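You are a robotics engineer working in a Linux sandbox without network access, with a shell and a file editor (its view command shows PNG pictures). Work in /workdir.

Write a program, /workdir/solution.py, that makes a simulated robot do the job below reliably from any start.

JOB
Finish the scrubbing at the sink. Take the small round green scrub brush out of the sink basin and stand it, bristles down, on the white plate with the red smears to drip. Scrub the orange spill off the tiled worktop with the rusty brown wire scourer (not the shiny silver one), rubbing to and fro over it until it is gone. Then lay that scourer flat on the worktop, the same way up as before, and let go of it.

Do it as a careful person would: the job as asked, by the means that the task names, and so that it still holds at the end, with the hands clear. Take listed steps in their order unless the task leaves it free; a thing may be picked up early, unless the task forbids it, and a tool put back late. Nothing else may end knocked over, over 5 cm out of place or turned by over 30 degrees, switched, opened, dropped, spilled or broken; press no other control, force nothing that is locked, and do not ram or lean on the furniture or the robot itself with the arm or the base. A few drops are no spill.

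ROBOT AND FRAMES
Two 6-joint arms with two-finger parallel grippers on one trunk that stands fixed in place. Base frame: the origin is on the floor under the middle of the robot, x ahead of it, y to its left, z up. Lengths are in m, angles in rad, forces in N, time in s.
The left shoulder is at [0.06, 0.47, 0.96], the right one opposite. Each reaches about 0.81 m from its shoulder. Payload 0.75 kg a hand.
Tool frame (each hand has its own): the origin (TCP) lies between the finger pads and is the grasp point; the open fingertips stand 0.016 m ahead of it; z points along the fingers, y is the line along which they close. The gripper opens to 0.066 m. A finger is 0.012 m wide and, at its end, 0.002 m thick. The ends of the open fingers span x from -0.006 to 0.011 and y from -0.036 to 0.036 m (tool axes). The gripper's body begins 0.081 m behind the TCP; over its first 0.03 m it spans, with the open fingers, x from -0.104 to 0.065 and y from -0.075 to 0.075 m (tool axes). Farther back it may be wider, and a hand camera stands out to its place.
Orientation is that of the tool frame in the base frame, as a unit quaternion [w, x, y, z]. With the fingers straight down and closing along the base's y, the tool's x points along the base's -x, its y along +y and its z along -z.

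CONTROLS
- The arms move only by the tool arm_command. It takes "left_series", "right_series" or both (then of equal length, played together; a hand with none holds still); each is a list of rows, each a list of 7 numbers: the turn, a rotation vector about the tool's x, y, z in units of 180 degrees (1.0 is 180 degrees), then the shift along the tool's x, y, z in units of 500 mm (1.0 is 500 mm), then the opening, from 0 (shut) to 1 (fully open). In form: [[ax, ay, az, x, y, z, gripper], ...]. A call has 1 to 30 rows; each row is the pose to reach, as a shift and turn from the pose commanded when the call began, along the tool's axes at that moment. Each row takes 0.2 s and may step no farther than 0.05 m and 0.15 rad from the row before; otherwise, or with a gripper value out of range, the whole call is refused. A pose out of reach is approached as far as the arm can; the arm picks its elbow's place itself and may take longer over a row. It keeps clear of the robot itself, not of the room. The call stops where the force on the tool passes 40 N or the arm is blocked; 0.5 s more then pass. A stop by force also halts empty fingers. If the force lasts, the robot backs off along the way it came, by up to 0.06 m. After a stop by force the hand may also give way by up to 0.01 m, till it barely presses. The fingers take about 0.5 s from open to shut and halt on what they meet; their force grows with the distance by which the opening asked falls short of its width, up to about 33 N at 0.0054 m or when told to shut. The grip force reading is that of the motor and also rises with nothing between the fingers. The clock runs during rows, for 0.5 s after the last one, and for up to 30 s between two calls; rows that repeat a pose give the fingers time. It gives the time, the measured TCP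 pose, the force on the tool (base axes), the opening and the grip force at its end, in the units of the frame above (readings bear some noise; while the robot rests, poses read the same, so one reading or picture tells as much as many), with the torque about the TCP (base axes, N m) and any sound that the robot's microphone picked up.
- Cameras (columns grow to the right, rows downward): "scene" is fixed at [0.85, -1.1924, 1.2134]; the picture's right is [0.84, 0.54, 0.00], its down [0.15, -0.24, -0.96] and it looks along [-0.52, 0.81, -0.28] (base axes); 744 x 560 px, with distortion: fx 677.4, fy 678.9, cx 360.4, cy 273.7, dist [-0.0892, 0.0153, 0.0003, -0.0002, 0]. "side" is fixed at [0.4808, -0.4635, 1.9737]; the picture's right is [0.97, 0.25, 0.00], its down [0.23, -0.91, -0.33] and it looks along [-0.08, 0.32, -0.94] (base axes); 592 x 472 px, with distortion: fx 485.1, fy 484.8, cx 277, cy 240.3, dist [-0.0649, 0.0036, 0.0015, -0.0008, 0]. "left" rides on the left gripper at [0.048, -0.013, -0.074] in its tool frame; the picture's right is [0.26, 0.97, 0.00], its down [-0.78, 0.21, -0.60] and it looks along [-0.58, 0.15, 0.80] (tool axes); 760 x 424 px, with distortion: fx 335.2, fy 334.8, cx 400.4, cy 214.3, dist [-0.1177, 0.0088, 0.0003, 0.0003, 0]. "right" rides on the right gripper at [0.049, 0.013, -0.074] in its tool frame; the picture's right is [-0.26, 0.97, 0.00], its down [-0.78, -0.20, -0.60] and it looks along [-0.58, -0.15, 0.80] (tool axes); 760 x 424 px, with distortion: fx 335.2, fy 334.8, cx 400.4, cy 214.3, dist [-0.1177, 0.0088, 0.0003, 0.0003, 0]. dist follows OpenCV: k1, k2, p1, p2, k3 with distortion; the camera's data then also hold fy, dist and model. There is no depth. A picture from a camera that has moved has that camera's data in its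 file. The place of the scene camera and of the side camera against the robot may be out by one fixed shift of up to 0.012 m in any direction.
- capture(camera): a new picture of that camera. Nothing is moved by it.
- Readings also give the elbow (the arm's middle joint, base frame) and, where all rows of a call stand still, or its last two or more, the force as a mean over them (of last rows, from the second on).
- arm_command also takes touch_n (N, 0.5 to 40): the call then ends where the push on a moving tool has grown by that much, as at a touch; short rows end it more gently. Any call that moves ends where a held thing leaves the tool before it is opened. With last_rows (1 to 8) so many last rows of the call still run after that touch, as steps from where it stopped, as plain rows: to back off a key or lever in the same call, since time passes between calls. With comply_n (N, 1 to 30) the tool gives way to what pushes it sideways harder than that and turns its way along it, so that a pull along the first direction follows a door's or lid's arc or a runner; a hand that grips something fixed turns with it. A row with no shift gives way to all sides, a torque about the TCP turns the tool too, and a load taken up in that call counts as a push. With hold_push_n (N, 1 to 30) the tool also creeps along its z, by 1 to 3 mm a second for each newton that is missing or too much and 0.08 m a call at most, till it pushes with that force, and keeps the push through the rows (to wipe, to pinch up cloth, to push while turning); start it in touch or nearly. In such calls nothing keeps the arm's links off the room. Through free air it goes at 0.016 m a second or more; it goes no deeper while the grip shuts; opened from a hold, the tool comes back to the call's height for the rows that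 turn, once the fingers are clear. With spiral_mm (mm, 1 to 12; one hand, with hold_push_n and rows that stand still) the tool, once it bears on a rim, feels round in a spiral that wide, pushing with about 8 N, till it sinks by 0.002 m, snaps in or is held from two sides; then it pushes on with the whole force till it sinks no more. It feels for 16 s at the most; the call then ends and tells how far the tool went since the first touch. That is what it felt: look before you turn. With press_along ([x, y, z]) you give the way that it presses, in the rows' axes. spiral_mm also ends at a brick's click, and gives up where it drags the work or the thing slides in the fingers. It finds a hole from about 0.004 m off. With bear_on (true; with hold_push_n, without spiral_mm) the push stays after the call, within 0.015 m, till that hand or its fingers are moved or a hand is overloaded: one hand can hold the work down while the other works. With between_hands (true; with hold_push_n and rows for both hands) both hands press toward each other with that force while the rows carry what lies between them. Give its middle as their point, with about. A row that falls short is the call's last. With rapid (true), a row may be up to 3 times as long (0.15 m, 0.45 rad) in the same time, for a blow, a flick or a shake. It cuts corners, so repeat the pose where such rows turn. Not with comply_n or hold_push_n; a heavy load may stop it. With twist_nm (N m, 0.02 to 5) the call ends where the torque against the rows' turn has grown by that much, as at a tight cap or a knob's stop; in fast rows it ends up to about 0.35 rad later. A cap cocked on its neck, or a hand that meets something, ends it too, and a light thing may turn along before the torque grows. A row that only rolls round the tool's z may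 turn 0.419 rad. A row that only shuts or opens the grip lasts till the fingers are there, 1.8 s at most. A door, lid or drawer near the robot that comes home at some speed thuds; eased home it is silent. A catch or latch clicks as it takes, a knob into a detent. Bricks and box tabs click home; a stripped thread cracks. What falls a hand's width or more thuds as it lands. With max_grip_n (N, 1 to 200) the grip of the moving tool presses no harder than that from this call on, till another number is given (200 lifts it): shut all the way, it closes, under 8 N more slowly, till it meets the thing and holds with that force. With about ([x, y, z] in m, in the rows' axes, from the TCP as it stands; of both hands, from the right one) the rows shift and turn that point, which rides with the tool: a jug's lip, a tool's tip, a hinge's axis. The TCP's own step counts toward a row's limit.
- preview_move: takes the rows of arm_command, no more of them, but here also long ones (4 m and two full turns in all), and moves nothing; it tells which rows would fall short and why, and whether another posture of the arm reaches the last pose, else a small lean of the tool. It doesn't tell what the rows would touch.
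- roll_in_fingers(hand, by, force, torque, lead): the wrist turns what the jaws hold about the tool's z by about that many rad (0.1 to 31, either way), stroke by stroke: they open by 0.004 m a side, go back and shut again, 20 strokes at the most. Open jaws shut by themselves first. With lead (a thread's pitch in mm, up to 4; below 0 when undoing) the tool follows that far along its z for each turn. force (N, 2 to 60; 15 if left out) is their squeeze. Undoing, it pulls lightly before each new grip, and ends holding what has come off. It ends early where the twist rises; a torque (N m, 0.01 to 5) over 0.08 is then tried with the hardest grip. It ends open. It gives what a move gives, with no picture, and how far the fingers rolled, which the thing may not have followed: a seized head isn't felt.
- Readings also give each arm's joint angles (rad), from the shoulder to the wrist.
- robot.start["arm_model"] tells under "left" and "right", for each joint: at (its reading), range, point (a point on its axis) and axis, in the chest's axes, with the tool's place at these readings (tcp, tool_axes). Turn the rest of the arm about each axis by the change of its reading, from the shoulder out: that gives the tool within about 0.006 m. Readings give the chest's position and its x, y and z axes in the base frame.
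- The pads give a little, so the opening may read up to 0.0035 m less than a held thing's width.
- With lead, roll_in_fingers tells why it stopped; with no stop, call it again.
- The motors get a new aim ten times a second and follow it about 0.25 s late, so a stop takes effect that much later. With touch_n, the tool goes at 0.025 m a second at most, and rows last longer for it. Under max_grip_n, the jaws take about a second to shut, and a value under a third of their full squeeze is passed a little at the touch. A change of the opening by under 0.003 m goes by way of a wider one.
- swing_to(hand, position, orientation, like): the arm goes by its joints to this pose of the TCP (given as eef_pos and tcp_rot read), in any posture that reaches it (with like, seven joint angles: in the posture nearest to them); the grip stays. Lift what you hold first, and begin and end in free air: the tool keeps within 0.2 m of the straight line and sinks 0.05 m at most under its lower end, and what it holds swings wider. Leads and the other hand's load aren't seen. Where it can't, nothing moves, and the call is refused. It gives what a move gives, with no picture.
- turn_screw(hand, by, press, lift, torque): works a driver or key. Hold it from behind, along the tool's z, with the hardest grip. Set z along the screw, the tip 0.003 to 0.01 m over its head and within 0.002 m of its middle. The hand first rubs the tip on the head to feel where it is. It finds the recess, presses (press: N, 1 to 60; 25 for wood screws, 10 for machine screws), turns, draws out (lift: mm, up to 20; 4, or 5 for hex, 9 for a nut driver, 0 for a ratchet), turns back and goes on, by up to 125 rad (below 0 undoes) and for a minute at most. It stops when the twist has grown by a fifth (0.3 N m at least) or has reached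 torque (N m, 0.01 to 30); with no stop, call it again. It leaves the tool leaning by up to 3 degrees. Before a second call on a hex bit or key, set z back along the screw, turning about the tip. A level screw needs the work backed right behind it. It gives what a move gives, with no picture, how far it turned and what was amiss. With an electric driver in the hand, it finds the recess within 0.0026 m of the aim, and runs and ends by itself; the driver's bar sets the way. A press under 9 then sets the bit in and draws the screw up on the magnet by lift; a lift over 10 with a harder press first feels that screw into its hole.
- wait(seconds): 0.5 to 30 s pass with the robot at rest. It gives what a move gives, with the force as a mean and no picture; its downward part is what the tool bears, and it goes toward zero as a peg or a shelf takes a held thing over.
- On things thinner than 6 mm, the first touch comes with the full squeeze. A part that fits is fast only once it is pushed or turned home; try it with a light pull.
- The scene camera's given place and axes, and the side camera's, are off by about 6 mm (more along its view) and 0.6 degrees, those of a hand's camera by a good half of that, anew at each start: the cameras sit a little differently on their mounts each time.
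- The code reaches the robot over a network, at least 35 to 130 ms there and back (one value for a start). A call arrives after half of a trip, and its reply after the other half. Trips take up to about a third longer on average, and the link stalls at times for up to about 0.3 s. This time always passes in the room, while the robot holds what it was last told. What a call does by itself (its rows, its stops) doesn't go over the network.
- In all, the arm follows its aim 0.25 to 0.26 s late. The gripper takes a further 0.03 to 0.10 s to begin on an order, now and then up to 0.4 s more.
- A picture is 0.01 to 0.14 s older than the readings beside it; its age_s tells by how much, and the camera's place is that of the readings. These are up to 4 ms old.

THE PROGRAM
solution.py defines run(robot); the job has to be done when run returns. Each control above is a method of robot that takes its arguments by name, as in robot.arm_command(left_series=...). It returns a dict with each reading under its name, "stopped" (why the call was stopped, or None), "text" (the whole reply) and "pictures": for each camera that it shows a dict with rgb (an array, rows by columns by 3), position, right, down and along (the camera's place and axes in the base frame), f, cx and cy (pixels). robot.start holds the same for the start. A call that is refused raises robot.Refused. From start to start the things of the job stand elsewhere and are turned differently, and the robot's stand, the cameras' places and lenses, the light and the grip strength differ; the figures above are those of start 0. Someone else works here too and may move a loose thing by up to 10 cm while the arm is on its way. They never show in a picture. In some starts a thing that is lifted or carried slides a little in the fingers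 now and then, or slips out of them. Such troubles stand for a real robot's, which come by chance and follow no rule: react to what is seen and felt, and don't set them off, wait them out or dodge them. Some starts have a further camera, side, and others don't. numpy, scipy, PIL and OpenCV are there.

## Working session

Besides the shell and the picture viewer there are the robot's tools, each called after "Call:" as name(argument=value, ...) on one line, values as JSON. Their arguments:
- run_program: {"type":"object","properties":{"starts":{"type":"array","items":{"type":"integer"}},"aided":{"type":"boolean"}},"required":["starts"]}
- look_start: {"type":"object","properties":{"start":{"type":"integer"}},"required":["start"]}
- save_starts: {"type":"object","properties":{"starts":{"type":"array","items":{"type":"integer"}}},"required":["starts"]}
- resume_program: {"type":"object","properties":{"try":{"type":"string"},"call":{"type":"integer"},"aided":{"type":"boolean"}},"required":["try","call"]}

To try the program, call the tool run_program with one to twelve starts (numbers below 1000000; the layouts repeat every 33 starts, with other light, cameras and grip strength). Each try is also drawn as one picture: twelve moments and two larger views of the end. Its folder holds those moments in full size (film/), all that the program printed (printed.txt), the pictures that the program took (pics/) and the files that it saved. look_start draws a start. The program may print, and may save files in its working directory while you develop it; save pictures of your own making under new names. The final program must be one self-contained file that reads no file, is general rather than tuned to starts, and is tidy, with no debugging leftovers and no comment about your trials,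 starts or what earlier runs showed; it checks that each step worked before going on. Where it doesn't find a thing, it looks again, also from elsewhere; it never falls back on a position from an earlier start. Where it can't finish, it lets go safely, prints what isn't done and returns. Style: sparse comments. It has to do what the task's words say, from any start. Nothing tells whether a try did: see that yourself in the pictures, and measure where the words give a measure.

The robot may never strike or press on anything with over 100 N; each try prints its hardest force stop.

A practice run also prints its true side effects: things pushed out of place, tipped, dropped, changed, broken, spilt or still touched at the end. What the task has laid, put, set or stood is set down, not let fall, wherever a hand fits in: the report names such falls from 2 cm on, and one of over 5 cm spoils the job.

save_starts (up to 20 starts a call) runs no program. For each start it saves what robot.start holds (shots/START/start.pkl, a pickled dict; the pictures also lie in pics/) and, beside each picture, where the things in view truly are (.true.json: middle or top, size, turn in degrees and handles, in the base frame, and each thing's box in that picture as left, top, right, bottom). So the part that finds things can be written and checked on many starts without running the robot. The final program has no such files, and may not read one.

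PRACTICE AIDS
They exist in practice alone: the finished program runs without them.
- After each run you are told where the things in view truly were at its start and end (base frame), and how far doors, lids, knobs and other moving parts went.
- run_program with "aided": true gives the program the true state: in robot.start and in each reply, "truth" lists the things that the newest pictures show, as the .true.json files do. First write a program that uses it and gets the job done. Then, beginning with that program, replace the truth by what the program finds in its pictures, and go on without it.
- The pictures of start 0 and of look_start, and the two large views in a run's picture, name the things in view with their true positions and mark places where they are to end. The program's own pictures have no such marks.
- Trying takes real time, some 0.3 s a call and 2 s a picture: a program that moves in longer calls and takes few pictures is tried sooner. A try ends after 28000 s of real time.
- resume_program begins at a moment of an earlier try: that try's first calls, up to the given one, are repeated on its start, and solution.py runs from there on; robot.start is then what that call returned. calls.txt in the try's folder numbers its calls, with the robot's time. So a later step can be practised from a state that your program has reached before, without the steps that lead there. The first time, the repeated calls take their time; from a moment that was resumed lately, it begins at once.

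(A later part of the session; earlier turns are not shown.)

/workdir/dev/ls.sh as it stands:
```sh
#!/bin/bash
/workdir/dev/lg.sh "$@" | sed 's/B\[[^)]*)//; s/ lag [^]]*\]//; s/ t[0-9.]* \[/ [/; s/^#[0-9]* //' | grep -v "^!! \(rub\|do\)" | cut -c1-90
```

```bash
cd /workdir; cat src/10_view.py src/15_blobs.py src/30_brush.py src/31_white.py src/32_scourer.py src/33_spill.py
```

```text
class View:
    """A picture with its camera."""

    def __init__(self, picture):
        self.rgb = np.ascontiguousarray(picture['rgb'])
        self.position = np.array(picture['position'], float)
        self.axes = np.array([picture['right'], picture['down'], picture['along']], float)
        self.focal = np.array([picture['f'], picture.get('fy', picture['f'])], float)
        self.centre = np.array([picture['cx'], picture['cy']], float)
        self.dist = np.array(picture.get('dist', np.zeros(5)), float)
        self.hidden = np.ones(self.rgb.shape[:2], bool)
        self.hidden[1:-1, 1:-1] = False
        # The camera may truly be turned about the pivot by some slack (rad).
        self.pivot, self.slack = self.position, 0.015

    def local(self, points):
        return (np.asarray(points, float) - self.position) @ self.axes.T

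    def project(self, points):
        local = self.local(points)
        x, y = np.moveaxis(local[..., :2] / np.maximum(local[..., 2:], 1e-6), -1, 0)
        k1, k2, p1, p2, k3 = self.dist
        r2 = x * x + y * y
        gain = 1 + r2 * (k1 + r2 * (k2 + r2 * k3))
        bent = np.stack([x * gain + 2 * p1 * x * y + p2 * (r2 + 2 * x * x),
                         y * gain + 2 * p2 * x * y + p1 * (r2 + 2 * y * y)], -1)
        return np.where(r2[..., None] < 3.6, bent * self.focal + self.centre, -1e4)

    def straighten(self, pixels):
        matrix = np.array([[self.focal[0], 0, self.centre[0]], [0, self.focal[1], self.centre[1]], [0, 0, 1]])
        pixels = np.asarray(pixels, float).reshape(-1, 1, 2)
        return cv2.undistortPointsIter(pixels, matrix, self.dist, None, None, (3, 30, 1e-6))[:, 0]

    def rays(self, pixels):
        flat = self.straighten(pixels)
        return unit(np.c_[flat, np.ones(len(flat))] @ self.axes)

    def on_plane(self, pixels, z):
        rays = self.rays(pixels)
        return self.position + rays * ((z - self.position[2]) / np.minimum(rays[:, 2:], -1e-3))

    def sample(self, image, points):
        """The image's values at a grid of points."""
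        pixels = self.project(points).astype(np.float32)
        return cv2.remap(image.astype(np.float32), pixels[..., 0], pixels[..., 1], cv2.INTER_LINEAR)

    def correct(self, rotation):
        self.axes = self.axes @ turn(rotation).T
        self.position = self.pivot + turn(rotation) @ (self.position - self.pivot)

    def square_up(self):
        """Correct the camera's turn by the room's edges, which run along the base's axes; None if too few."""
        grey = cv2.GaussianBlur(cv2.cvtColor(self.rgb, cv2.COLOR_RGB2GRAY), (0, 0), 0.8)
        lines = cv2.createLineSegmentDetector(scale=0.7, quant=1.2).detect(grey)[0]
        ends = np.zeros((0, 2, 2)) if lines is None else lines.reshape(-1, 2, 2)
        lengths = np.linalg.norm(ends[:, 0] - ends[:, 1], axis=1)
        columns, rows = np.clip(ends.mean(1), 0, np.subtract(grey.shape[::-1], 1)).astype(int).T
        usable = (lengths > 18) & ~morph(self.hidden, cv2.MORPH_DILATE, 10)[rows, columns]
        if usable.sum() < 12:
            return None
        normals, lengths = unit(np.cross(self.rays(ends[usable, 0]), self.rays(ends[usable, 1]))), lengths[usable]

        def misfit(rotation):
            return np.abs(normals @ np.swapaxes(turn(rotation), -1, -2)).min(-1) / (0.006 + 0.5 / lengths)

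        trials = np.array(list(itertools.product(np.linspace(-3, 3, 13) * self.slack, repeat=3)))
        support = np.exp(-0.5 * misfit(trials) ** 2) @ lengths / 40 - 0.5 * ((trials / self.slack) ** 2).sum(1)
        if support.max() < 8:
            return None
        rotation = least_squares(lambda x: np.r_[1.5 * np.tanh(misfit(x) / 1.5), x / self.slack],
                                 trials[np.argmax(support)]).x
        self.correct(rotation)
        return rotation

def disc(radius):
    size = 2 * max(int(round(radius)), 1) + 1
    return cv2.getStructuringElement(cv2.MORPH_ELLIPSE, (size, size))


def morph(mask, operation, radius):
    return cv2.morphologyEx(mask.astype(np.uint8), operation, disc(radius)) > 0


def blur(image, sigma):
    return cv2.GaussianBlur(image.astype(np.float32), (0, 0), sigma)


def blobs(mask, least_area, most=12):
    """The mask's connected parts, largest first."""
    _, labels, stats, _ = cv2.connectedComponentsWithStats(mask.astype(np.uint8))
    order = 1 + np.argsort(-stats[1:, cv2.CC_STAT_AREA])[:most]
    return [labels == label for label in order if stats[label, cv2.CC_STAT_AREA] >= least_area]


def outline_of(blob):
    return max(cv2.findContours(blob.astype(np.uint8), cv2.RETR_EXTERNAL, cv2.CHAIN_APPROX_NONE)[0], key=len)[:, 0]


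class Silhouette:
    """The part of a blob's edge that is in plain sight, to be compared in pixels with a model's points."""

    NORMALS = heading(np.linspace(0, 2 * np.pi, 144, endpoint=False))

    def __init__(self, view, blob):
        self.view = view
        free, edge = ~morph(view.hidden, cv2.MORPH_DILATE, 5), outline_of(blob)
        hull = cv2.convexHull(edge)[:, 0]
        extents = view.straighten(hull) @ self.NORMALS.T * view.focal[0]
        self.seen = free[hull[:, 1], hull[:, 0]][extents.argmax(0)]
        self.extents = extents.max(0) + 0.5
        self.edge = edge[free[edge[:, 1], edge[:, 0]]][::len(edge) // 48 + 1]
        self.spans = view.straighten(np.r_[self.edge, hull])[:len(self.edge)] @ self.NORMALS.T * view.focal[0]
        self.ray = unit(np.r_[2 * self.extents @ self.NORMALS / len(self.NORMALS), view.focal[0]] @ view.axes)
        self.half_angle = np.arccos(np.clip(view.rays(hull) @ view.rays(hull).T, -1, 1)).max() / 2
        self.noise = 0.8 + 0.015 * self.half_angle * view.focal[0]

    def extents_of(self, points):
        local = self.view.local(points)
        return (local[:, :2] / np.maximum(local[:, 2:], 1e-3) @ self.NORMALS.T).max(0) * self.view.focal[0]

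    def hull_misfit(self, points):
        return (self.extents_of(points) - self.extents)[self.seen][::3] / self.noise

    def beyond(self, points):
        """How far each point of the edge lies outside the model's hull."""
        return (self.spans - self.extents_of(points)).max(1) / self.noise
def green_blobs(view):
    red, green, blue = np.moveaxis(blur(view.rgb, 0.8), -1, 0)
    excess = green - np.maximum(red, blue)
    found = []
    for core in blobs(morph((excess > 0.17 * green + 4) & (green > 1.5 * blue), cv2.MORPH_OPEN, 1), 40):
        level = 0.4 * np.median(excess[core])
        found += blobs(morph(core, cv2.MORPH_DILATE, 3) & (excess > level), 30, most=1)
    return found


class Brush:
    """The brush's pose, fitted to the outline of its green cap; it stands, or is tipped by about that angle."""

    CAP, BAND = (lathe(outline) * [*BRUSH_HALF, 1] - UP * BRUSH_GRIP_HEIGHT for outline in (BRUSH_CAP, BRUSH_BAND))

    def __init__(self, silhouette, guess, floor, tipped):
        view = silhouette.view
        doubt = (0.008 + view.slack * apart(guess, view.pivot)) * (0.5 if tipped else 1)

        def axes(state):
            return turn([state[4], state[5], 0]) @ turn(UP * state[3]) @ turn([tipped + state[6], 0, 0])

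        def outline(middle, frame):
            cap, band = (points @ frame.T + middle for points in (self.CAP, self.BAND))
            if not tipped:
                return silhouette.hull_misfit(cap)
            band_in_front = (view.position - middle) @ frame[:, 2] < self.CAP[0, 2]
            edge = np.maximum(silhouette.beyond(cap), -silhouette.beyond(band) if band_in_front else -np.inf)
            return 0.7 * (edge + 0.5 / silhouette.noise)

        def misfit(state):
            return np.r_[outline(state[:3], axes(state)), (state[2] - floor - BRUSH_GRIP_HEIGHT) / doubt,
                         state[4:6] / view.slack, state[6] / (0.2 if tipped else 0.01)]

        def fitted(yaw):
            state = np.r_[guess, yaw, 0, 0, 0]
            state[:3] -= 0.012 * axes(state)[:, 2]
            return least_squares(misfit, state, x_scale=[0.01] * 3 + [1] + [0.1] * 3, loss='soft_l1', max_nfev=25)

        fit = min(map(fitted, np.arange(0, 6 if tipped else 3, np.pi / 3)), key=lambda fit: fit.cost)
        self.middle, self.yaw, self.axes = fit.x[:3], fit.x[3], axes(fit.x)
        self.axis, self.upright, self.floor = self.axes[:, 2], not tipped, floor
        self.misfit = np.sqrt(2 * fit.cost / len(fit.fun))
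        self.share = silhouette.seen.mean()


def find_brush(view, floors):
    candidates = []
    for blob, floor in itertools.product(green_blobs(view), floors):
        silhouette = Silhouette(view, blob)
        distance = (floor + 0.036 - view.position[2]) / min(silhouette.ray[2], -0.01)
        size = distance * np.sin(silhouette.half_angle) / BRUSH_HALF.mean()
        if 0.5 < size < 1.4 and distance < 0.55 and silhouette.seen.mean() > 0.35:
            candidates.append((silhouette, view.position + distance * silhouette.ray, floor))
    fits = [Brush(*candidate, 0) for candidate in candidates]
    if all(fit.misfit > 0.45 for fit in fits):
        fits += [Brush(*candidate, tipped) for candidate in candidates for tipped in (1.85, 2.8)
                 if len(candidate[0].edge) > 20]
    return min((fit for fit in fits if fit.misfit < 0.9), default=None,
               key=lambda fit: (fit.misfit + 0.1 * (1 - fit.axis[2])) / fit.share)
def grid(middle, half, cell, z):
    """Points of a level square."""
    steps = np.arange(-half, half + cell / 2, cell)
    x, y = np.meshgrid(middle[0] + steps, middle[1] + steps, indexing='ij')
    return np.stack([x, y, np.full_like(x, z)], -1)


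def logs(view):
    return np.log(blur(view.rgb, 0.8) + 8)


class WhiteEdge:
    """The level outline of a white thing, as points with outward normals."""

    def __init__(self, points, normals, z, inner, reach, possible):
        self.points, self.normals = np.c_[points, np.full(len(points), z)], np.c_[normals, np.zeros(len(points))]
        self.inner = np.c_[inner, np.full(len(inner), z)]
        self.reach, self.possible = reach, possible

    def search(self, view, whiteness, guess):
        """The place near the guess where the outline best parts white from darker."""
        band = 0.013
        places = grid(guess, self.reach, 0.008, 0).reshape(-1, 1, 3)
        within = view.sample(whiteness, places + self.points - band * self.normals)
        without = view.sample(whiteness, places + self.points + band * self.normals)
        inner = view.sample(whiteness, places + self.inner)
        steps = np.where((within > 0) & (without > 0), np.clip((within - without) / 0.12 - 0.3, -1, 1), 0)
        dark = np.where(inner > 0, np.clip((np.nanpercentile(whiteness, 98) - inner - 0.15) / 0.3, 0, 1), 0)
        return places[np.argmax(steps.mean(1) - dark.mean(1) + self.possible(places[:, 0])), 0]

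    def locate(self, view, guess):
        """Its place (x, y) and the share of its outline that was seen there."""
        offsets = np.linspace(-0.024, 0.024, 49)
        whiteness = logs(view).min(-1)
        whiteness[morph(view.hidden, cv2.MORPH_DILATE, 4)] = np.nan
        for blob in green_blobs(view):
            whiteness[morph(blob, cv2.MORPH_DILATE, min(0.3 * np.sqrt(blob.sum()), 25))] = np.nan
        state, share = np.r_[self.search(view, whiteness, guess)[:2], np.zeros(4)], 0.0

        def apparent(state):
            true = self.points + [state[0], state[1], state[2]]
            return view.pivot + (true - view.pivot) @ turn(state[3:]).T

        for spread in (0.02, 0.01, 0.005):
            points = apparent(state)
            profile = view.sample(whiteness, points[:, None] + self.normals[:, None] * offsets[:, None])
            profile[profile < 2] = np.nan
            drop = np.nan_to_num(profile[:, :-4] - profile[:, 4:])
            pick = np.argmax(np.sqrt(np.maximum(drop, 0)) * np.exp(-0.5 * (offsets[2:-2] / spread) ** 2), axis=1)
            seen = drop[np.arange(len(pick)), pick] > 0.06
            if seen.sum() < 8:
                return state[:2], 0.0
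            edge = points + self.normals * offsets[2:-2][pick, None]
            fit = least_squares(lambda s: np.r_[((apparent(s) - edge) * self.normals).sum(1)[seen] / 0.002,
                                                s[2] / 0.003, s[3:] / view.slack * 1.5],
                                state, loss='cauchy', f_scale=1.5, x_scale=0.01)
            state, share = fit.x, (np.abs(fit.fun[:-4]) < 1.5).sum() / len(points)
        return state[:2], share


def plate_edge(sink):
    ring = heading(np.linspace(0, 2 * np.pi, 60, endpoint=False))
    return WhiteEdge(ring * PLATE_RADIUS, ring, WORKTOP_Z + PLATE_HEIGHT, np.r_[ring[::4] * 0.075, ring[::8] * 0.04],
                     0.16, lambda places: sink.margin(places) > 0.03)


def sink_edge():
    radius = 0.03
    run, arc = np.arange(radius, 0.3, 0.01)[:, None], heading(np.linspace(np.pi / 2, np.pi, 8))
    points = np.r_[run * [1, 0], arc * radius + [radius, -radius], run * [0, -1]]
    normals = np.r_[np.tile([0, 1], (len(run), 1)), arc, np.tile([-1, 0], (len(run), 1))]
    return WhiteEdge(points, normals, RIM_Z - 0.004, (points - 0.025 * normals)[::3],
                     0.33, lambda places: places[:, 0] > 0.2)
def ring_mean(values, weights, inner, outer):
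    """Weighted mean over a ring round each cell, and the share of the ring that has weight."""
    steps = np.arange(-int(outer), int(outer) + 1)
    radius = np.hypot(*np.meshgrid(steps, steps))
    kernel = ((radius >= inner) & (radius <= outer)).astype(np.float32)
    total, share = (cv2.filter2D(np.float32(image), -1, kernel / kernel.sum(), borderType=cv2.BORDER_CONSTANT)
                    for image in (values * weights, weights))
    return total / np.maximum(share, 0.05), share


class Wire:
    """Where a picture shows dark, wiry, rust-coloured discs of the scourer's size."""

    CELL = 0.003

    def __init__(self, view, points):
        colour, self.shade = logs(view), np.log(view.rgb.mean(-1) + 25)
        self.grain = np.clip(blur(np.abs(blur(self.shade, 0.7) - blur(self.shade, 2.2)), 2) / 0.025 - 0.5, 0, 1)
        self.clear = ~morph(view.hidden, cv2.MORPH_DILATE, 4)
        seen = view.sample(self.clear, points) > 0.99
        layers = [view.sample(image, points) for image in (self.shade, self.grain, colour[..., 0] - colour[..., 2])]
        (self.dark, share), (wiry, _), (rust, _) = (
            ring_mean(layer, seen, 0.012 / self.CELL, 0.033 / self.CELL) for layer in layers)
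        (self.light, around), (rough, _) = (
            ring_mean(layer, seen, 0.046 / self.CELL, 0.06 / self.CELL) for layer in layers[:2])
        self.score = (wiry - 0.7 * rough) * np.clip((rust - 0.08) / 0.14, 0, 1) * (share > 0.6) * (around > 0.3)


def find_scourer(view, guess, reach, z=SCOURER_Z):
    """Its middle, seen lying flat from above, or None."""
    points = grid(guess, reach + 0.05, Wire.CELL, z)
    wire = Wire(view, points)
    score = wire.score * np.clip((wire.light - wire.dark) / 0.45, 0, 1.3) * (apart(points, guess) < reach)
    best = np.unravel_index(np.argmax(score), score.shape)
    if score[best] < 0.45:
        return None
    body = np.minimum(wire.grain, np.clip((wire.light[best] - blur(wire.shade, 1.5)) / 0.3, 0, 1))
    return centre_scourer(view, np.where(wire.clear, body, np.nan), points[best])


def sight_scourer(view, guess):
    """The guess, moved sideways to where a low camera sees the scourer, or None."""
    sight = unit(guess - view.position)
    across = unit(np.cross(UP, sight))
    upward = np.cross(sight, across) * np.hypot(sight[2], 0.5 * apart(sight, UP))
    offsets = grid([0, 0], 0.1, Wire.CELL, 0)
    score = Wire(view, guess + offsets @ [across, upward, sight]).score * (np.abs(offsets).max(-1) < 0.05)
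    if score.max() < 0.3:
        return None
    return guess + across * offsets[score > 0.9 * score.max(), 0].mean()


def centre_scourer(view, wire, middle):
    """Refine its middle from where the wire ends along each spoke."""
    spokes, radii = heading(np.linspace(0, 2 * np.pi, 60, endpoint=False)), np.arange(0.026, 0.056, 0.0005)
    for _ in range(2):
        profile = view.sample(wire + 1, middle + np.c_[spokes, np.zeros(60)][:, None] * radii[:, None]) - 1
        blind = ~(profile >= 0)
        ends = np.cumsum(np.where(blind, 0, profile - 0.5), axis=1).argmax(1)
        usable = ~(blind & (radii < radii[ends, None] + 0.003)).any(1)
        if usable.sum() < 25:
            break
        slant = (middle - view.position)[:2] / (view.position - middle)[2]
        expected = np.hypot(SCOURER_RADIUS, 0.02 * (spokes @ slant))
        fit = least_squares(lambda s: np.r_[(expected + s[2] + spokes @ s[:2] - radii[ends])[usable], s[2]],
                            np.zeros(3), loss='cauchy', f_scale=0.0015)
        middle = middle + [fit.x[0], fit.x[1], 0]
    return middle
def yellow_map(view, points):
    """How yellow the worktop is at a grid of points, and where that was seen."""
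    colour = logs(view)
    yellow = view.sample(colour[..., 1] - colour[..., 2], points)
    red = view.sample(colour[..., 0] - colour[..., 1], points)
    seen = view.sample(~morph(view.hidden, cv2.MORPH_DILATE, 4), points) > 0.99
    return np.where(seen, np.minimum(blur(yellow, 0.7), 3 * red), 0), seen


class Spill:
    """The broadest patch of orange on the worktop near the plate."""

    CELL = 0.002

    def __init__(self, view, plate):
        self.plate = plate
        self.points = grid(plate, 0.28, self.CELL, WORKTOP_Z)
        yellow, seen = yellow_map(view, self.points)
        body = cv2.erode(cv2.medianBlur(yellow, 5), disc(0.018 / self.CELL), borderValue=0)
        peak = np.unravel_index(np.argmax(body), body.shape)
        distance = apart(self.points, self.points[peak])
        self.surround = (distance > 0.09) & (distance < 0.16)
        tiles = np.median(np.r_[0, yellow[seen & self.surround]])
        self.contrast = np.median(yellow[distance < 0.018]) - tiles
        wet = morph(yellow > tiles + 0.5 * self.contrast, cv2.MORPH_OPEN, 1)
        self.wet = next((blob for blob in blobs(wet, 1) if blob[peak]), distance < 0.018)
        self.cells = self.points[self.wet][:, :2]
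        self.middle = self.cells.mean(0)
        self.found = self.contrast > 0.08
        self.whole = seen[morph(self.wet, cv2.MORPH_DILATE, 2)].all()

    def residue(self, view):
        """The places in and round it that are still orange; thinned, it is paler."""
        yellow, seen = yellow_map(view, self.points)
        tiles = np.median(np.r_[0, yellow[seen & self.surround]])
        wet = morph(yellow > tiles + 0.28 * self.contrast, cv2.MORPH_OPEN, 1)
        return self.points[wet & morph(self.wet, cv2.MORPH_DILATE, 0.01 / self.CELL)][:, :2]
```

```bash
cd /workdir; cat src/40_plan.py src/60_brushjob.py; cat dev/dbg.py; cat dev/lq.sh dev/lb.sh dev/v.py dev/last.py dev/build.sh
```

```text
class Sink:
    """The sink with its tap and the worktop round it."""

    def __init__(self, corner):
        self.corner = np.array(corner[:2])
        self.spout = SPOUT + at_height(corner, 0)
        self.ledge = at_height(self.corner + LEDGE, RIM_Z)

    def inside(self, points):
        """How far inside the basin's walls."""
        taper = 0.015 * np.clip((RIM_Z - points[..., 2]) / (RIM_Z - BASIN_Z), 0, 1)
        return -box_distance(points, self.corner + BASIN_MIDDLE, BASIN_HALF, 0.06) - taper

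    def margin(self, places):
        """How far places on the worktop lie from its front edge and from the sink."""
        x, y = np.moveaxis(places[..., :2] - self.corner, -1, 0)
        step = np.hypot(np.maximum(x - FRONT_STEP[0], 0), np.maximum(y - FRONT_STEP[1], 0))
        return np.minimum(np.minimum(x - FRONT_EDGE, y), step)

    def distance(self, points):
        inside, above = self.inside(points), points[..., 2] - RIM_Z
        walls = np.hypot(np.maximum(inside, 0), np.maximum(above, 0)) + np.minimum(np.maximum(inside, above), 0)
        arch = np.clip(points, self.spout, self.spout + [0.22, 0, 0.2])
        stem = np.clip(points, self.spout + [0.21, -0.12, -0.25], self.spout + [0.22, 0, 0])
        tap = np.minimum(np.linalg.norm(points - arch, axis=-1), np.linalg.norm(points - stem, axis=-1)) - 0.03
        return np.minimum(np.minimum(walls, tap), points[..., 2] - BASIN_Z)


def rightings(brush, axes):
    """The tool's axes, turned so as to stand the brush up; one that is upside down is first laid on its side."""
    if brush.axis[2] < -0.7:
        return [turn(sign * 1.45 * axes[:, 1]) @ axes for sign in (1, -1)]
    if brush.upright:
        return [axes]
    hinge = unit(np.cross(brush.axis, UP))
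    return [turn(hinge * (np.arccos(brush.axis[2]) - short)) @ axes for short in (0.1, 0.3, 0.5)]


def plan_brush_grip(arm, sink, brush, goal):
    """The best (cost, tool axes at the brush, tool axes at the goal) to take the brush there."""
    swivel, tilt, lean = (np.radians(values.ravel()) for values in np.meshgrid(
        np.arange(-135, 136, 5), np.arange(-45, 56, 5), np.arange(-15, 16, 5)))
    axes = attitude(arm.bearing(brush.middle) + swivel, tilt, lean)
    stations = [brush.middle - back * axes[..., 2] for back in (0.0, 0.06)]
    gap = np.min([arm.clearance(station, axes, sink.distance) for station in stations], axis=0)
    reached = np.all([arm.reaches(station, axes) for station in stations], axis=0)
    closing = axes[..., 1] @ (turn(UP * brush.yaw) if brush.upright else brush.axes)
    width = 2 * np.linalg.norm(unit(closing[:, :2]) * BRUSH_HALF, axis=1)
    cost = ((width - 2 * BRUSH_HALF[1]) / 0.001 + (np.hypot(lean, closing[:, 2]) / 0.18) ** 2 + (swivel / 1.6) ** 2
            + (np.maximum(0.035 - gap, 0) / 0.011) ** 2 + ((tilt - 0.3) / 0.55) ** 2)
    picks = np.flatnonzero(reached & (gap > 0.002) & (np.abs(closing[:, 2]) < (0.27 if brush.upright else 0.06)))
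    grip, turns = goal + UP * BRUSH_GRIP_HEIGHT, turn(UP * np.radians(np.arange(0, 360, 5))[:, None])
    for pick in picks[np.argsort(cost[picks])]:
        for ends in (turns @ righted for righted in rightings(brush, axes[pick])):
            ends = ends[arm.reaches(grip, ends) & arm.reaches(grip + 0.03 * UP, ends)
                        & (arm.clearance(grip, ends, sink.distance) > (0.02 if goal[2] < WORKTOP_Z else 0.0))]
            if len(ends):
                return cost[pick], axes[pick], ends[np.argmin(np.abs(arm.swivel(grip, ends)))]
    return np.inf, None, None


def plan_meeting(holder, helper, sink, plate, near):
    """A place for the scourer that both hands reach from opposite sides, and the heading from helper to holder."""
    places = grid(plate - [0.15, 0], 0.3, 0.01, SCOURER_Z).reshape(-1, 3)
    places = places[(sink.margin(places) > 0.05) & (apart(places, plate) > PLATE_RADIUS + 0.055), None]
    swivels = np.arange(-0.6, 0.61, 0.1)
    yaws = helper.bearing(places.T).T + swivels
    stop, aside, back = attitude(yaws, STOP_TILT), attitude(yaws, -ASIDE_TILT), level(yaws)
    tips, gripped = places - STOP_GAP * back, places - 0.03 * back
    reached = (holder.reaches(places + 0.045 * back + 0.04 * UP, attitude(yaws))
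               & holder.reaches(gripped, attitude(yaws)) & holder.reaches(gripped - 0.06 * aside[..., 2], aside)
               & helper.reaches(tips - stop @ TIP, stop) & helper.reaches(gripped - stop @ TIP, stop))
    stretch = np.linalg.norm(helper.posture(gripped - stop @ TIP, stop)[1] - helper.shoulder, axis=-1)
    margin = np.minimum(sink.margin(places), sink.margin(gripped))
    gap = np.minimum(apart(places + 0.03 * back, plate), apart(places - 0.04 * back, plate)) - PLATE_RADIUS
    cost = (apart(places, near) / 0.05 + ((swivels + 0.15 * holder.outward) / 0.5) ** 2
            + (np.maximum(0.08 - margin, 0) / 0.01) ** 2 + (np.maximum(stretch - 0.55, 0) / 0.02) ** 2
            + (np.maximum(0.075 - gap, 0) / 0.01) ** 2)
    best = np.unravel_index(np.argmin(np.where(reached, cost, np.inf)), cost.shape)
    if not reached[best]:
        raise Failed('there is no place for the scourer that both hands reach')
    return places[best[0], 0], yaws[best]


def plan_push(arms, start, goal, standoff, keep_off, blind=False):
    """The arm, its yaw and the way back from the thing, to push it along with the open fingers."""
    course = np.arctan2(*(start - goal)[1::-1])
    options = []
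    for arm, aside, flip in itertools.product(arms, np.arange(-0.7, 0.71, 0.1), (0, np.pi)):
        back, yaw = level(course + aside), course + aside + flip
        ends = [at_height(end, WORKTOP_Z + 0.04) + standoff * back for end in (start, goal)]
        attitudes = [arm.upright(end, yaw) for end in ends]
        if all(arm.reaches(end, axes) for end, axes in zip(ends, attitudes)):
            slope = max(apart(axes[:, 2], UP) for axes in attitudes)
            crowding = sum(max(PLATE_RADIUS + 0.06 - apart(end, place), 0) for end in ends for place in keep_off)
            awkward = abs(arm.swivel(ends[0], attitudes[0])) / 10 if blind else flip
            options.append(((aside / 0.5) ** 2 + awkward + (slope / 0.15) ** 2 + crowding / 0.005, arm, yaw, back))
    if not options:
        raise Failed('neither hand can get behind the thing')
    return min(options, key=lambda option: option[0])[1:]


def skirt(places, plate, gap):
    """The places, moved out where needed to keep that gap from the plate's rim."""
    return plate + unit(places - plate) * np.maximum(apart(places, plate), PLATE_RADIUS + gap)[..., None]


def plan_lanes(arm, cells, sink, plate, gap):
    """Lanes over the cells. They curve round the shoulder, since the arm then keeps its height."""
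    cells = cells + unit(cells - plate) * np.clip(PLATE_RADIUS + 0.045 - apart(cells, plate), 0, 0.012)[:, None]
    radii, angles = apart(cells, arm.shoulder), arm.bearing(cells.T)
    for radius in np.linspace(radii.min(), radii.max(), int(np.ptp(radii) / 0.02) + 2):
        lane = angles[np.abs(radii - radius) < 0.015]
        if len(lane):
            middle, half = (lane.min() + lane.max()) / 2, max(np.ptp(lane) / 2, 0.03 / radius)
            arc = arm.shoulder[:2] + radius * heading(middle + np.linspace(-half, half, 60))
            arc = arc[(sink.margin(arc) > 0.005) & (arc[:, 1] > sink.corner[1] + 0.04)
                      & (apart(arc, plate) > PLATE_RADIUS + gap)]
            if len(arc) > 5:
                arc = max(np.split(arc, 1 + np.flatnonzero(apart(arc[1:], arc[:-1]) > 0.02)), key=len)
                arc = arc[np.linspace(0, len(arc) - 1, int(apart(arc[0], arc[-1]) / 0.027) + 2).astype(int)]
                yield arc if apart(arc[0], plate) > apart(arc[-1], plate) else arc[::-1]
class BrushJob:
    """From the basin to the plate, by way of the sink's corner where one grip can't do it."""

    def __init__(self, kitchen):
        self.kitchen = kitchen

    def floor_under(self, point):
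        return BASIN_Z if self.kitchen.sink.inside(point) > 0 else WELL_Z

    def glimpses(self, view):
        """Where the green things in a picture would lie in the basin or near the plate."""
        kitchen = self.kitchen
        for blob in green_blobs(view):
            deep, high = (view.on_plane(np.argwhere(blob).mean(0)[::-1], z + 0.04)[0] for z in (BASIN_Z, WORKTOP_Z))
            if kitchen.sink.inside(deep) > -0.03:
                yield deep
            elif kitchen.sink.inside(high) < 0 and apart(high, kitchen.plate) < 0.45:
                yield high

    def hints(self):
        kitchen = self.kitchen
        for view in kitchen.fixed_views():
            yield from self.glimpses(view)
        for quarter in ([-1, 1], [1, 1], [-1, -1], [1, -1]):
            yield at_height(kitchen.sink.corner + BASIN_MIDDLE + 0.5 * BASIN_HALF * quarter, BASIN_Z + 0.04)
        for offset in ([0, 0], [-0.17, -0.1], [-0.17, 0.15]):
            yield at_height(kitchen.plate + offset, WORKTOP_Z + 0.04)

    def seek(self, expected):
        kitchen, hints, tried = self.kitchen, self.hints(), []
        while (point := expected.pop() if expected else next(hints, None)) is not None:
            tried.append(point)
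            try:
                view = (kitchen.look_at(kitchen.right, point, 0.36, CARRY_Z) if point[2] < WORKTOP_Z
                        else kitchen.look_at(kitchen.worker, point, 0.24))
            except Failed:
                continue
            brush = find_brush(view, (BASIN_Z, WELL_Z))
            fresh = [place for place in self.glimpses(view) if np.linalg.norm(place - tried, axis=1).min() > 0.06]
            if brush is not None and (brush.share > 0.9 or not fresh):
                return brush
            expected += fresh
        raise Failed('the brush was not found')

    def choose(self, brush):
        """The arm to take it with, and where to."""
        kitchen, sink = self.kitchen, self.kitchen.sink
        options = [(0, kitchen.worker, at_height(kitchen.plate, WELL_Z))]
        if brush.upright:
            options += [(3 if brush.floor == BASIN_Z else 50, kitchen.right, sink.ledge)]
        elif brush.floor == BASIN_Z:
            options += [(-3, kitchen.right, at_height(sink.corner + BASIN_MIDDLE + offset, BASIN_Z))
                        for offset in ([0.03, 0.1], [0.03, -0.1], [0.08, 0])]
        else:
            options += [(50, arm, at_height(brush.middle, WORKTOP_Z)) for arm in (kitchen.worker, kitchen.helper)]
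        costs = [penalty + plan_brush_grip(arm, sink, brush, goal)[0] for penalty, arm, goal in options]
        if np.isinf(min(costs)):
            raise Failed('the brush is out of reach')
        return options[np.argmin(costs)][1:]

    def pick(self, arm, brush, goal):
        """Returns the tool axes in which to set it down."""
        kitchen = self.kitchen
        kitchen.make_way(arm)
        for _ in range(3):
            _, axes, end = plan_brush_grip(arm, kitchen.sink, brush, goal)
            if axes is None:
                raise Failed('the brush is out of reach')
            planned = brush
            arm.travel(brush.middle - axes @ (PAD + [-0.015, 0, 0.085]), axes, kitchen.room, CARRY_Z)
            for back in (0.055, 0.036, 0.0):
                brush = find_brush(arm.look(), [planned.floor])
                if brush is None:
                    raise Failed('the brush is no longer where it was')
                if apart(brush.middle, planned.middle) > 0.03 or brush.axis @ planned.axis < 0.96:
                    break
                arm.settle(brush.middle - axes @ (PAD + [0, 0, back]), axes)
            else:
                arm.jaws(SHUT)
                self.check_hold(arm)
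                return end
        raise Failed('the brush keeps moving')

    def check_hold(self, arm):
        if arm.width < 0.045:
            raise Failed('the brush is not in the fingers')

    def carry(self, arm, goal, axes):
        grip = goal + UP * BRUSH_GRIP_HEIGHT - axes @ PAD
        height = CARRY_Z if max(goal[2], arm.position[2]) > BASIN_Z + 0.1 else BASIN_Z + 0.08
        arm.travel(at_height(grip, height), axes, self.kitchen.room, height)
        self.check_hold(arm)
        arm.settle(grip + 0.028 * UP, axes, 0.004)
        self.check_hold(arm)

    def centre_over_plate(self, arm, axes):
        kitchen = self.kitchen
        for _ in range(3):
            kitchen.overlook()
            if apart(arm.position + arm.axes @ PAD, kitchen.plate) < 0.015:
                return
            self.carry(arm, at_height(kitchen.plate, WELL_Z), axes)

    def put(self, arm):
        """Stand it, if it is held, on what is under it, and draw the open fingers back."""
        if arm.opening == SHUT and arm.width > 0.03:
            arm.touch_down(self.floor_under(arm.position) + BRUSH_GRIP_HEIGHT)
        arm.jaws(OPEN)
        arm.shift(-arm.aim_axes[:, 2] * 0.07, step=0.012)

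    def is_done(self, brush):
        kitchen = self.kitchen
        if not brush.upright or apart(brush.middle, kitchen.plate) > 0.05:
            return False
        brush = find_brush(kitchen.find_plate(), [WELL_Z])
        return brush is not None and brush.upright and apart(brush.middle, kitchen.plate) < 0.035

    def do(self):
        brush = self.seek([])
        for _ in range(10):
            arm, goal = self.choose(brush)
            try:
                axes = self.pick(arm, brush, goal)
                self.carry(arm, goal, axes)
                if goal[2] == WELL_Z:
                    self.centre_over_plate(arm, axes)
            except Failed as trouble:
                print(f'Trying again: {trouble}.')
            last = arm.position if arm.opening == SHUT else brush.middle
            self.put(arm)
            brush = self.seek([at_height(last, self.floor_under(last) + BRUSH_GRIP_HEIGHT)])
            if self.is_done(brush):
                return
        raise Failed('the brush would not stand on the plate')
import time as _time, traceback as _tb
_LOG = []
def _log(*a):
    _LOG.append(' '.join(str(x) for x in a))
    with open('log.txt', 'a') as f: f.write(_LOG[-1] + '\n')
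def _fmt(x):
    if isinstance(x, np.ndarray):
        if x.shape == (3, 3):
            y, l, t = np.degrees(Rotation.from_matrix(x @ FINGERS_DOWN).as_euler('ZXY')); return f'<y{y:.0f} t{-t:.0f} l{l:.0f}>'
        return str(np.round(x, 4).tolist()) if x.size < 8 else f'arr{x.shape}'
    if isinstance(x, (float, np.floating)): return f'{x:.4g}'
    if isinstance(x, (tuple, list)): return '(' + ', '.join(_fmt(i) for i in x[:5]) + ')'
    if isinstance(x, Arm): return x.side
    if type(x).__name__ in ('Brush', 'Scourer'): return type(x).__name__ + '{' + ' '.join(k + '=' + _fmt(v) for k, v in vars(x).items() if k not in ('foot',)) + '}'
    if x is None or isinstance(x, (int, str, bool, np.bool_)): return str(x)
    return type(x).__name__
def _trace(owner, name, enter=False):
    f = owner[name] if isinstance(owner, dict) else getattr(owner, name)
    def g(*a, **k):
        if enter: _log('>>', name, *[_fmt(x) for x in a[1:]])
        try: r = f(*a, **k)
        except Failed as e:
            _log('!!', name, e); raise
        if r is not None or not enter: _log('   ==', name, _fmt(r))
        return r
    if isinstance(owner, dict): owner[name] = g
    else: setattr(owner, name, g)
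class _Proxy:
    def __init__(s, r): s.r = r; s.start = r.start; s.Refused = r.Refused; s.n = 0
    def __getattr__(s, name):
        def call(**k):
            s.n += 1
            r = getattr(s.r, name)(**k)
            if name == 'capture':
                _log(f'#{s.n} pic', k['camera'], *[(t['name'][:10], t['centre'], t.get('yaw'), t.get('tilt')) for t in r.get('truth') or [] if 'palm' in t['name'] or 'rusty' in t['name']])
            return r
        return call
_play = Arm.play
def _lplay(a, poses, **o):
    why = _play(a, poses, **o); r = a.reading; h = a.side
    _log(f'#{a.robot.n} {h[0]} n{len(poses)} t{r["time"]}', r[h + '_eef_pos'], _fmt(a.axes), 'lag', ((a.position - poses[-1][0]) * 1000).round(1).tolist(), 'F', r[h + '_force'], 'w', r[h + '_grip_width'], r[h + '_finger_force'], o or '', (why or '')[:70])
    return why
Arm.play = _lplay
_trace(Spill, 'residue')
for _n in ('find_brush', 'plan_brush_grip', 'find_scourer', 'plan_meeting', 'plan_push', 'sight_scourer'):
    if _n in globals(): _trace(globals(), _n)
_trace(WhiteEdge, 'locate')
_si = Spill.__init__
def _sp(s, *a):
    _si(s, *a); _log('   == spill', _fmt(s.middle), 'contrast %.2f' % s.contrast, len(s.cells), s.whole)
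Spill.__init__ = _sp
for _c in [c for c in list(globals().values()) if isinstance(c, type) and c.__name__ in ('Job', 'Kitchen', 'BrushJob', 'ScrubJob')]:
    for _n, _f in list(vars(_c).items()):
        if callable(_f) and not _n.startswith('_') and _n not in ('room', 'other', 'fixed_views', 'nearer', 'distance', 'hints', 'check_hold', 'make_way', 'watch', 'skim', 'take_to', 'back_off', 'hover'): _trace(_c, _n, True)
_run = run
def run(robot):
    t0 = _time.time()
    try: _run(_Proxy(robot))
    except Exception:
        _log(_tb.format_exc()); print(_tb.format_exc()[-500:] if "Failed" not in _tb.format_exc()[-150:] else "")
    print('real %.0f s;' % (_time.time() - t0), 'failures:', sorted({l.split(' ', 2)[2] for l in _LOG if l.startswith('!!')}))
#!/bin/bash
/workdir/dev/ls.sh "$@" | grep -v "== find_scourer\|^>> ahead\|^>> land\|^>> clear_stop\|== herd\|== fetch" | sed "s/{'touch_n': \([0-9]*\)} row [0-9]*: touch/T\1/; s/{'then': [.0-9]*}//" | awk '/^pic/{sub(/^pic /,""); printf " | %s", $0; next} /== ahead/{sub(/ *== ahead/,"A"); printf " %s", $0; next} {printf "\n%s", $0}' | sed 's/  */ /g'; echo
#!/bin/bash
# brush log, compact
sed -n "/$2/,/${3:-Traceback}/p" runs/$1/log.txt | grep -v "^>> look_at\|== look_at\|== seek\|^>> seek_white\|== overlook\|^>> park\|== pick\|glimpses\|floor_under\|^>> choose\|^>> is_done\|find_plate\|== locate" | sed "s/('worn rusty[^)]*)//; s/ F \[[^]]*, \([^]]*\)\]/ Fz \1/; s/('palm scrub', /B/; s/, / /g; s/\b0\././g; s/Brush{middle=/{/; s/ axes=<[^>]*>//; s/ yaw=[^ ]*//; s/ axis=[^]]*\] upright=True//; s/ upright=False//; s/ floor=[^ ]*//; s/ lag [^]]*\]//; s/ t[0-9.]* \[/ [/; s/^#[0-9]* //; s/ *== find_brush/ fb/; s/misfit=/m/; s/share=/s/; s/ *== plan_brush_grip/ plan/;s/^>> pick \([a-z]*\) {[^}]*}/>> pick \1/" | awk '/^pic/{sub(/^pic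 /,""); printf " | %s", $0; next} /^ (fb|plan)/{printf "%s",$0; next} /^[lr] n[1-3] .*w .06[56]/{next} {printf "\n%s", $0}' | sed 's/  */ /g' | cut -c1-220; echo
import sys,glob
from common import *
fs=[f for n in sys.argv[3:] for f in sorted(glob.glob(f'/workdir/runs/{n}*.png')+glob.glob(f'/workdir/runs/{n}*.jpg'))]
mont([cv2.imread(f)[...,::-1] for f in fs],int(sys.argv[1]),'/workdir/dev/m1.jpg',float(sys.argv[2]),[f.split('start')[1].split('/')[0]+':'+os.path.basename(f)[:-4] for f in fs])
import sys,glob
from common import *
x0,y0,x1,y1=map(int,sys.argv[3].split(','))
n=int(sys.argv[1])
fs=[f for p in sys.argv[4:] for f in sorted(glob.glob(f'/workdir/runs/{p}*.png'))[-n:]]
mont([np.ascontiguousarray((255*(cv2.imread(f)[y0:y1,x0:x1,::-1]/255)**0.7).astype(np.uint8)) for f in fs],n,'/workdir/dev/m1.jpg',float(sys.argv[2]),[f.split('start')[1].split('/')[0]+':'+os.path.basename(f)[:3] for f in fs])
#!/bin/bash
# usage: build.sh [extra files appended]
cd /workdir
python3 - "$@" <<'P'
import glob,sys
core='\n\n\n'.join(open(f).read().strip('\n') for f in sorted(glob.glob('src/*.py')))+'\n'
open('dev/core.py','w').write(core)
open('solution.py','w').write(core+''.join('\n\n'+open(f).read() for f in sys.argv[1:]))
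P
python3 -m py_compile solution.py
```

```bash
cd /workdir; ls runs/032_start110 runs/032_start110/film; dev/lq.sh 032_start110 '>> bare_spill' | cut -c1-200 | head -150
```

```text
runs/032_start110:
calls.txt
film
film.png
log.txt
pics
printed.txt
solution.py

runs/032_start110/film:
00_0s.png
01_21s.png
02_33s.png
03_53s.png
04_74s.png
05_93s.png
06_106s.png
07_133s.png
08_161s.png
09_192s.png
10_216s.png
11_244s.png

>> bare_spill
r n14 [.3103 -.4663 1.0806] <y0 t1 l0> Fz 5.6 w .0661 .1 
>> overlook
l n13 [.3644 .1467 1.1023] <y-80 t12 l-1> Fz -10.2 w .0661 .0 | left S[.355 .196 .92] -148.0 0)
 == locate ([.5527 -.0778] .4833)
>> push_plate [.5772 -.0718]
 == plan_push (right .2412 [-.9711 -.2389 .0])
r n15 [.431 -.1091 .967] <y14 t-0 l-1> Fz -6.7 w .0661 .1 
r n1 [.4316 -.1063 .9632] <y14 t-1 l-0> Fz -4.5 w .0661 .0 
r n3 [.4367 -.1045 .9352] <y14 t1 l0> Fz 6.2 w .0661 .0 
r n2 [.4375 -.1051 .9258] <y14 t1 l0> Fz 6.3 w .0661 .0 
r n1 [.4373 -.1049 .9216] <y14 t1 l0> Fz 6.3 w .0661 .0 
r n1 [.4378 -.1051 .9206] <y14 t1 l0> Fz 16.7 w .0661 .0 
r n1 [.4378 -.1051 .9206] <y14 t1 l0> Fz 20.2 w .0661 .1 
r n9 [.4757 -.0923 .92] <y14 t0 l-0> Fz .1 w .0661 .1 
r n7 [.4576 -.1023 .981] <y14 t-0 l-1> Fz -7.6 w .0661 .1 
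r n15 [.3113 -.47 1.0806] <y1 t1 l-0> Fz 5.4 w .0661 .0 
>> overlook
l n1 [.3651 .1445 1.1031] <y-81 t12 l-0> Fz -2.4 w .0661 .1 | left S[.355 .196 .92] -148.0 0)
 == locate ([.5776 -.0674] .4333)
 == spill [.3948 -.08] contrast .38 2999 True
>> seek ()
l n7 [.3557 .151 1.115] <y-45 t0 l-1> Fz -12.5 w .0661 .0 | left S[.355 .196 .92] -148.0 0)
>> grip [.3535 .2006 .9205]
>> fetch [.3535 .2006 .9205]
 == plan_meeting ([.3476 .0126 .9205] -.7098)
 == plan_push (left 1.539 [.0314 .9995 .0])
>> herd left [.3535 .2006 .9205] [.3476 .0126 .9205] 1.539 [.0314 .9995 .0]
l n23 [.3538 .224 .9845] <y88 t-1 l0> Fz 2.3 w .0661 .0 | left S[.355 .196 .92] -148.0 0)
l n3 [.3581 .2458 .9637] <y88 t-0 l0> Fz 1.6 w .0661 .1 
l n3 [.3576 .2474 .9322] <y89 t-0 l-0> Fz 5.8 w .0661 .1 
l n2 [.3585 .2469 .9251] <y89 t-0 l-0> Fz 6.2 w .0661 .1 
l n1 [.3584 .2466 .9206] <y89 t-0 l-0> Fz 5.9 w .0661 .1 
l n1 [.3587 .2466 .9193] <y88 t-1 l-0> Fz 14.6 w .0661 .1 
l n1 [.3588 .2465 .9194] <y88 t-1 l-1> Fz 23.3 w .0661 .1 
l n17 [.3485 .0387 .9225] <y88 t-1 l-0> Fz -3.3 w .0661 .0 
l n7 [.3477 .0567 .985] <y88 t-1 l0> Fz -7.9 w .0661 .0 | left S[.348 .012 .92]
 == plan_meeting ([.3476 .0126 .9205] -.7098)
>> herd right [.3482 .0184 .9205] [.3476 .0126 .9205] -.7098 [.7585 -.6517 .0]
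l n16 [.3116 .4705 1.0803] <y-0 t0 l-1> Fz 5.0 w .0661 .1 
r n18 [.3658 .0008 .9779] <y-41 t-0 l4> Fz -8.9 w .0661 .1 | right S[.348 .012 .92]
r n2 [.3775 -.011 .9618] <y-41 t0 l0> Fz -4.5 w .0661 .1 
r n3 [.3776 -.0145 .9229] <y-41 t0 l-1> Fz 2.6 w .0661 .2 
r n1 [.3779 -.0141 .9214] <y-41 t0 l-1> Fz 3.3 w .0661 .1 
r n1 [.3779 -.0143 .9211] <y-41 t0 l-0> Fz 6.3 w .0661 .0 
r n7 [.3677 -.0052 .9212] <y-42 t1 l0> Fz 1.8 w .0658 .0 
r n1 [.3617 -.0015 .9212] <y-41 t1 l-0> Fz -4.7 w .0661 .1 
r n1 [.3587 -.0002 .9224] <y-41 t1 l-1> Fz -5.4 w .0661 .0 
r n1 [.3592 .0006 .9258] <y-41 t1 l-0> Fz -4.3 w .0661 .0 
>> set_stop -.7098 | right S[.343 .013 .921] A .0197
l n16 [.2689 .0814 .9714] <y-41 t54 l-1> Fz .8 w .0661 .0 | left S[.343 .013 .921]
 == sight_scourer [.3504 .0262 .9205]
>> lower_tips [.3087 .0621 .9205] .016
l n2 [.2999 .071 .9606] <y-41 t54 l-1> Fz 1.4 w .0221 .0 
l n1 [.3012 .0688 .9518] <y-41 t54 l-0> Fz 2.8 w .0221 .0 
l n3 [.302 .0661 .935] <y-41 t55 l-1> Fz 4.7 w .0221 .0 
l n1 [.3011 .0657 .9315] <y-41 t55 l-1> Fz 5.5 w .0221 .0 
>> slide -.7098 | right S[.343 .013 .921] A .02028
r n4 [.3461 .0116 .9263] <y-40 t1 l-0> Fz -2.5 w .0661 .0 | right S[.331 .024 .921] A .01936
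r n4 [.3358 .0217 .9262] <y-41 t1 l-0> Fz -5.5 w .0661 .1 | right S[.328 .027 .92] A .008333
r n2 [.3296 .0271 .9266] <y-41 t1 l-0> Fz -6.3 w .0661 .0 | right S[.327 .029 .92] A .001637
r n1 [.3282 .0288 .9262] <y-41 t1 l-0> Fz -6.4 w .0661 .0 | right S[.327 .03 .92] A -.0001362
r n1 [.325 .0318 .9262] <y-41 t1 l-0> Fz -6.0 w .0661 .1 | right S[.328 .031 .92] A -.004777
r n3 [.3382 .0188 .9217] <y-40 t1 l-1> Fz 3.9 w .0661 .1 | right S[.329 .026 .92] A .009652 | right S[.329 .026 .92] A .009743
r n2 [.3363 .0217 .9254] <y-41 t1 l-0> Fz -5.5 w .0661 .0 | right S[.328 .027 .922] A .005966
r n2 [.3328 .0247 .9254] <y-41 t1 l-0> Fz -7.7 w .0661 .0 | right S[.327 .028 .922] A .003157
r n1 [.3308 .0273 .9262] <y-41 t1 l-0> Fz -7.3 w .0661 .0 | right S[.327 .03 .922] A .0002986
r n1 [.329 .0285 .9263] <y-41 t1 l-0> Fz -5.5 w .0661 .0 | right S[.327 .03 .922] A -.001351
r n1 [.3253 .0317 .9264] <y-41 t1 l-0> Fz -5.9 w .0661 .1 | right S[.328 .032 .921] A -.005864
r n1 [.3234 .0339 .926] <y-41 t1 l-0> Fz -6.5 w .0661 .1 | right S[.328 .032 .921] A -.007927
r n1 [.3215 .0362 .9253] <y-41 t1 l-0> Fz -6.5 w .0661 .1 | right S[.328 .034 .921] A -.009869
r n3 [.3333 .023 .9216] <y-40 t1 l-1> Fz 4.8 w .0661 .0 | right S[.328 .027 .92] A .004703
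l n5 [.2641 .0996 .971] <y-41 t55 l-0> Fz -4.5 w .0661 .1 
r n1 [.3344 .0208 .9222] <y-40 t0 l-1> Fz -6.9 w .0661 .0 
r n1 [.3345 .0203 .9235] <y-40 t0 l-1> Fz -8.5 w .0661 .0 
r n1 [.3349 .021 .9327] <y-40 t0 l-1> Fz -8.0 w .0661 .1 
r n1 [.335 .021 .933] <y-40 t0 l-1> Fz -2.6 w .0661 .0 
r n1 [.3354 .0214 .9251] <y-40 t1 l-1> Fz 3.6 w .0661 .2 
r n1 [.3354 .0213 .9252] <y-40 t1 l-1> Fz 3.5 w .0171 25.5 
>> scrub
l n12 [.3636 .1425 1.1032] <y-81 t12 l-0> Fz -9.3 w .0661 .1 
>> rub .025
r n18 [.3367 -.1213 .9216] <y51 t1 l-0> Fz 5.1 w .0168 26.8 
r n1 [.3401 -.1186 .9212] <y51 t0 l-0> Fz 7.3 w .0165 26.3 
r n12 [.3604 -.1308 .9206] <y50 t1 l-2> Fz 9.6 w .0098 27.4 
!! scrub the scourer is not in the fingers
>> let_go
r n4 [.3454 -.1199 .966] <y51 t-1 l-0> Fz -2.3 w .0658 .0 
 == let_go [.3454 -.1199 .966]
>> seek ([.3454 -.1199 .966])
l n13 [.313 .4699 1.0808] <y-1 t1 l-1> Fz 5.1 w .0661 .2 
r n6 [.2871 -.1559 1.1152] <y51 t-6 l-1> Fz -10.8 w .0658 .0 | right S[-.173 -.626 .017]
r n11 [.309 -.4685 1.0802] <y0 t1 l-0> Fz 7.9 w .0658 .1 
l n11 [.3569 .1514 1.1147] <y-44 t0 l-1> Fz -11.4 w .0661 .0 | left S[-.173 -.626 .017]
l n11 [.3114 .4694 1.0799] <y-1 t-0 l-1> Fz 7.1 w .0661 .1 
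r n13 [.3099 -.1128 1.1157] <y52 t-6 l-1> Fz -15.1 w .0658 .1 | right S[-.173 -.626 .017]
>> grip [.5737 -.0551 .9205]
>> fetch [.5737 -.0551 .9205]
 == plan_meeting ([.3876 -.0674 .9205] -.8236)
 == plan_push (right -.4339 [.9073 -.4204 .0])
>> herd right [.5737 -.0551 .9205] [.3876 -.0674 .9205] -.4339 [.9073 -.4204 .0]
r n16 [.5918 -.0648 .9771] <y-20 t17 l28> Fz -5.9 w .0658 .2 | right S[-.173 -.626 .017]
!! herd the scourer is no longer where it was
!! fetch the scourer is no longer where it was
!! grip the scourer is no longer where it was
>> seek ([.5737 -.0551 .9205])
r n13 [.4552 -.121 1.069] <y39 t16 l-0> Fz .9 w .0658 .0 | right S[-.173 -.626 .017]
>> grip [.5746 -.0457 .9205]
>> fetch [.5746 -.0457 .9205]
 == plan_meeting ([.3876 -.0174 .9205] -.7793)
 == plan_push (right -.4502 [.9003 -.4352 .0])
>> herd right [.5746 -.0457 .9205] [.3876 -.0174 .9205] -.4502 [.9003 -.4352 .0]
r n13 [.593 -.0564 .9754] <y-21 t17 l29> Fz -5.1 w .0658 .0 | right S[-.173 -.626 .017]
!! herd the scourer is no longer where it was
!! fetch the scourer is no longer where it was
!! grip the scourer is no longer where it was
>> seek ([.5746 -.0457 .9205])
r n13 [.4558 -.1138 1.0708] <y40 t17 l-0> Fz 6.1 w .0658 .1 | right S[-.173 -.626 .017]
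>> grip [.579 -.0383 .9205]
>> fetch [.579 -.0383 .9205]
 == plan_meeting ([.3876 -.0174 .9205] -.7793)
 == plan_push (right -.7088 [.7591 -.6509 .0])
>> herd right [.579 -.0383 .9205] [.3876 -.0174 .9205] -.7088 [.7591 -.6509 .0]
r n15 [.594 -.0546 .9768] <y-38 t8 l32> Fz -6.0 w .0658 .0 | right S[-.173 -.626 .017]
!! herd the scourer is no longer where it was
!! fetch the scourer is no longer where it was
!! grip the scourer is no longer where it was
>> seek ([.579 -.0383 .9205])
r n15 [.4587 -.1073 1.0664] <y40 t16 l-0> Fz -9.9 w .0658 .1 | right S[-.173 -.626 .017]
>> grip [.5851 -.0352 .9205]
>> fetch [.5851 -.0352 .9205]
 == plan_meeting ([.3876 -.0174 .9205] -.7793)
!! plan_push neither hand can get behind the thing
!! fetch neither hand can get behind the thing
!! grip neither hand can get behind the thing
>> seek ([.5851 -.0352 .9205])
r n1 [.4624 -.1045 1.0747] <y40 t17 l-0> Fz -13.1 w .0658 .0 | right S[-.173 -.626 .017]
r n14 [.3101 -.4679 1.0839] <y0 t1 l0> Fz 6.5 w .0658 .1 
```

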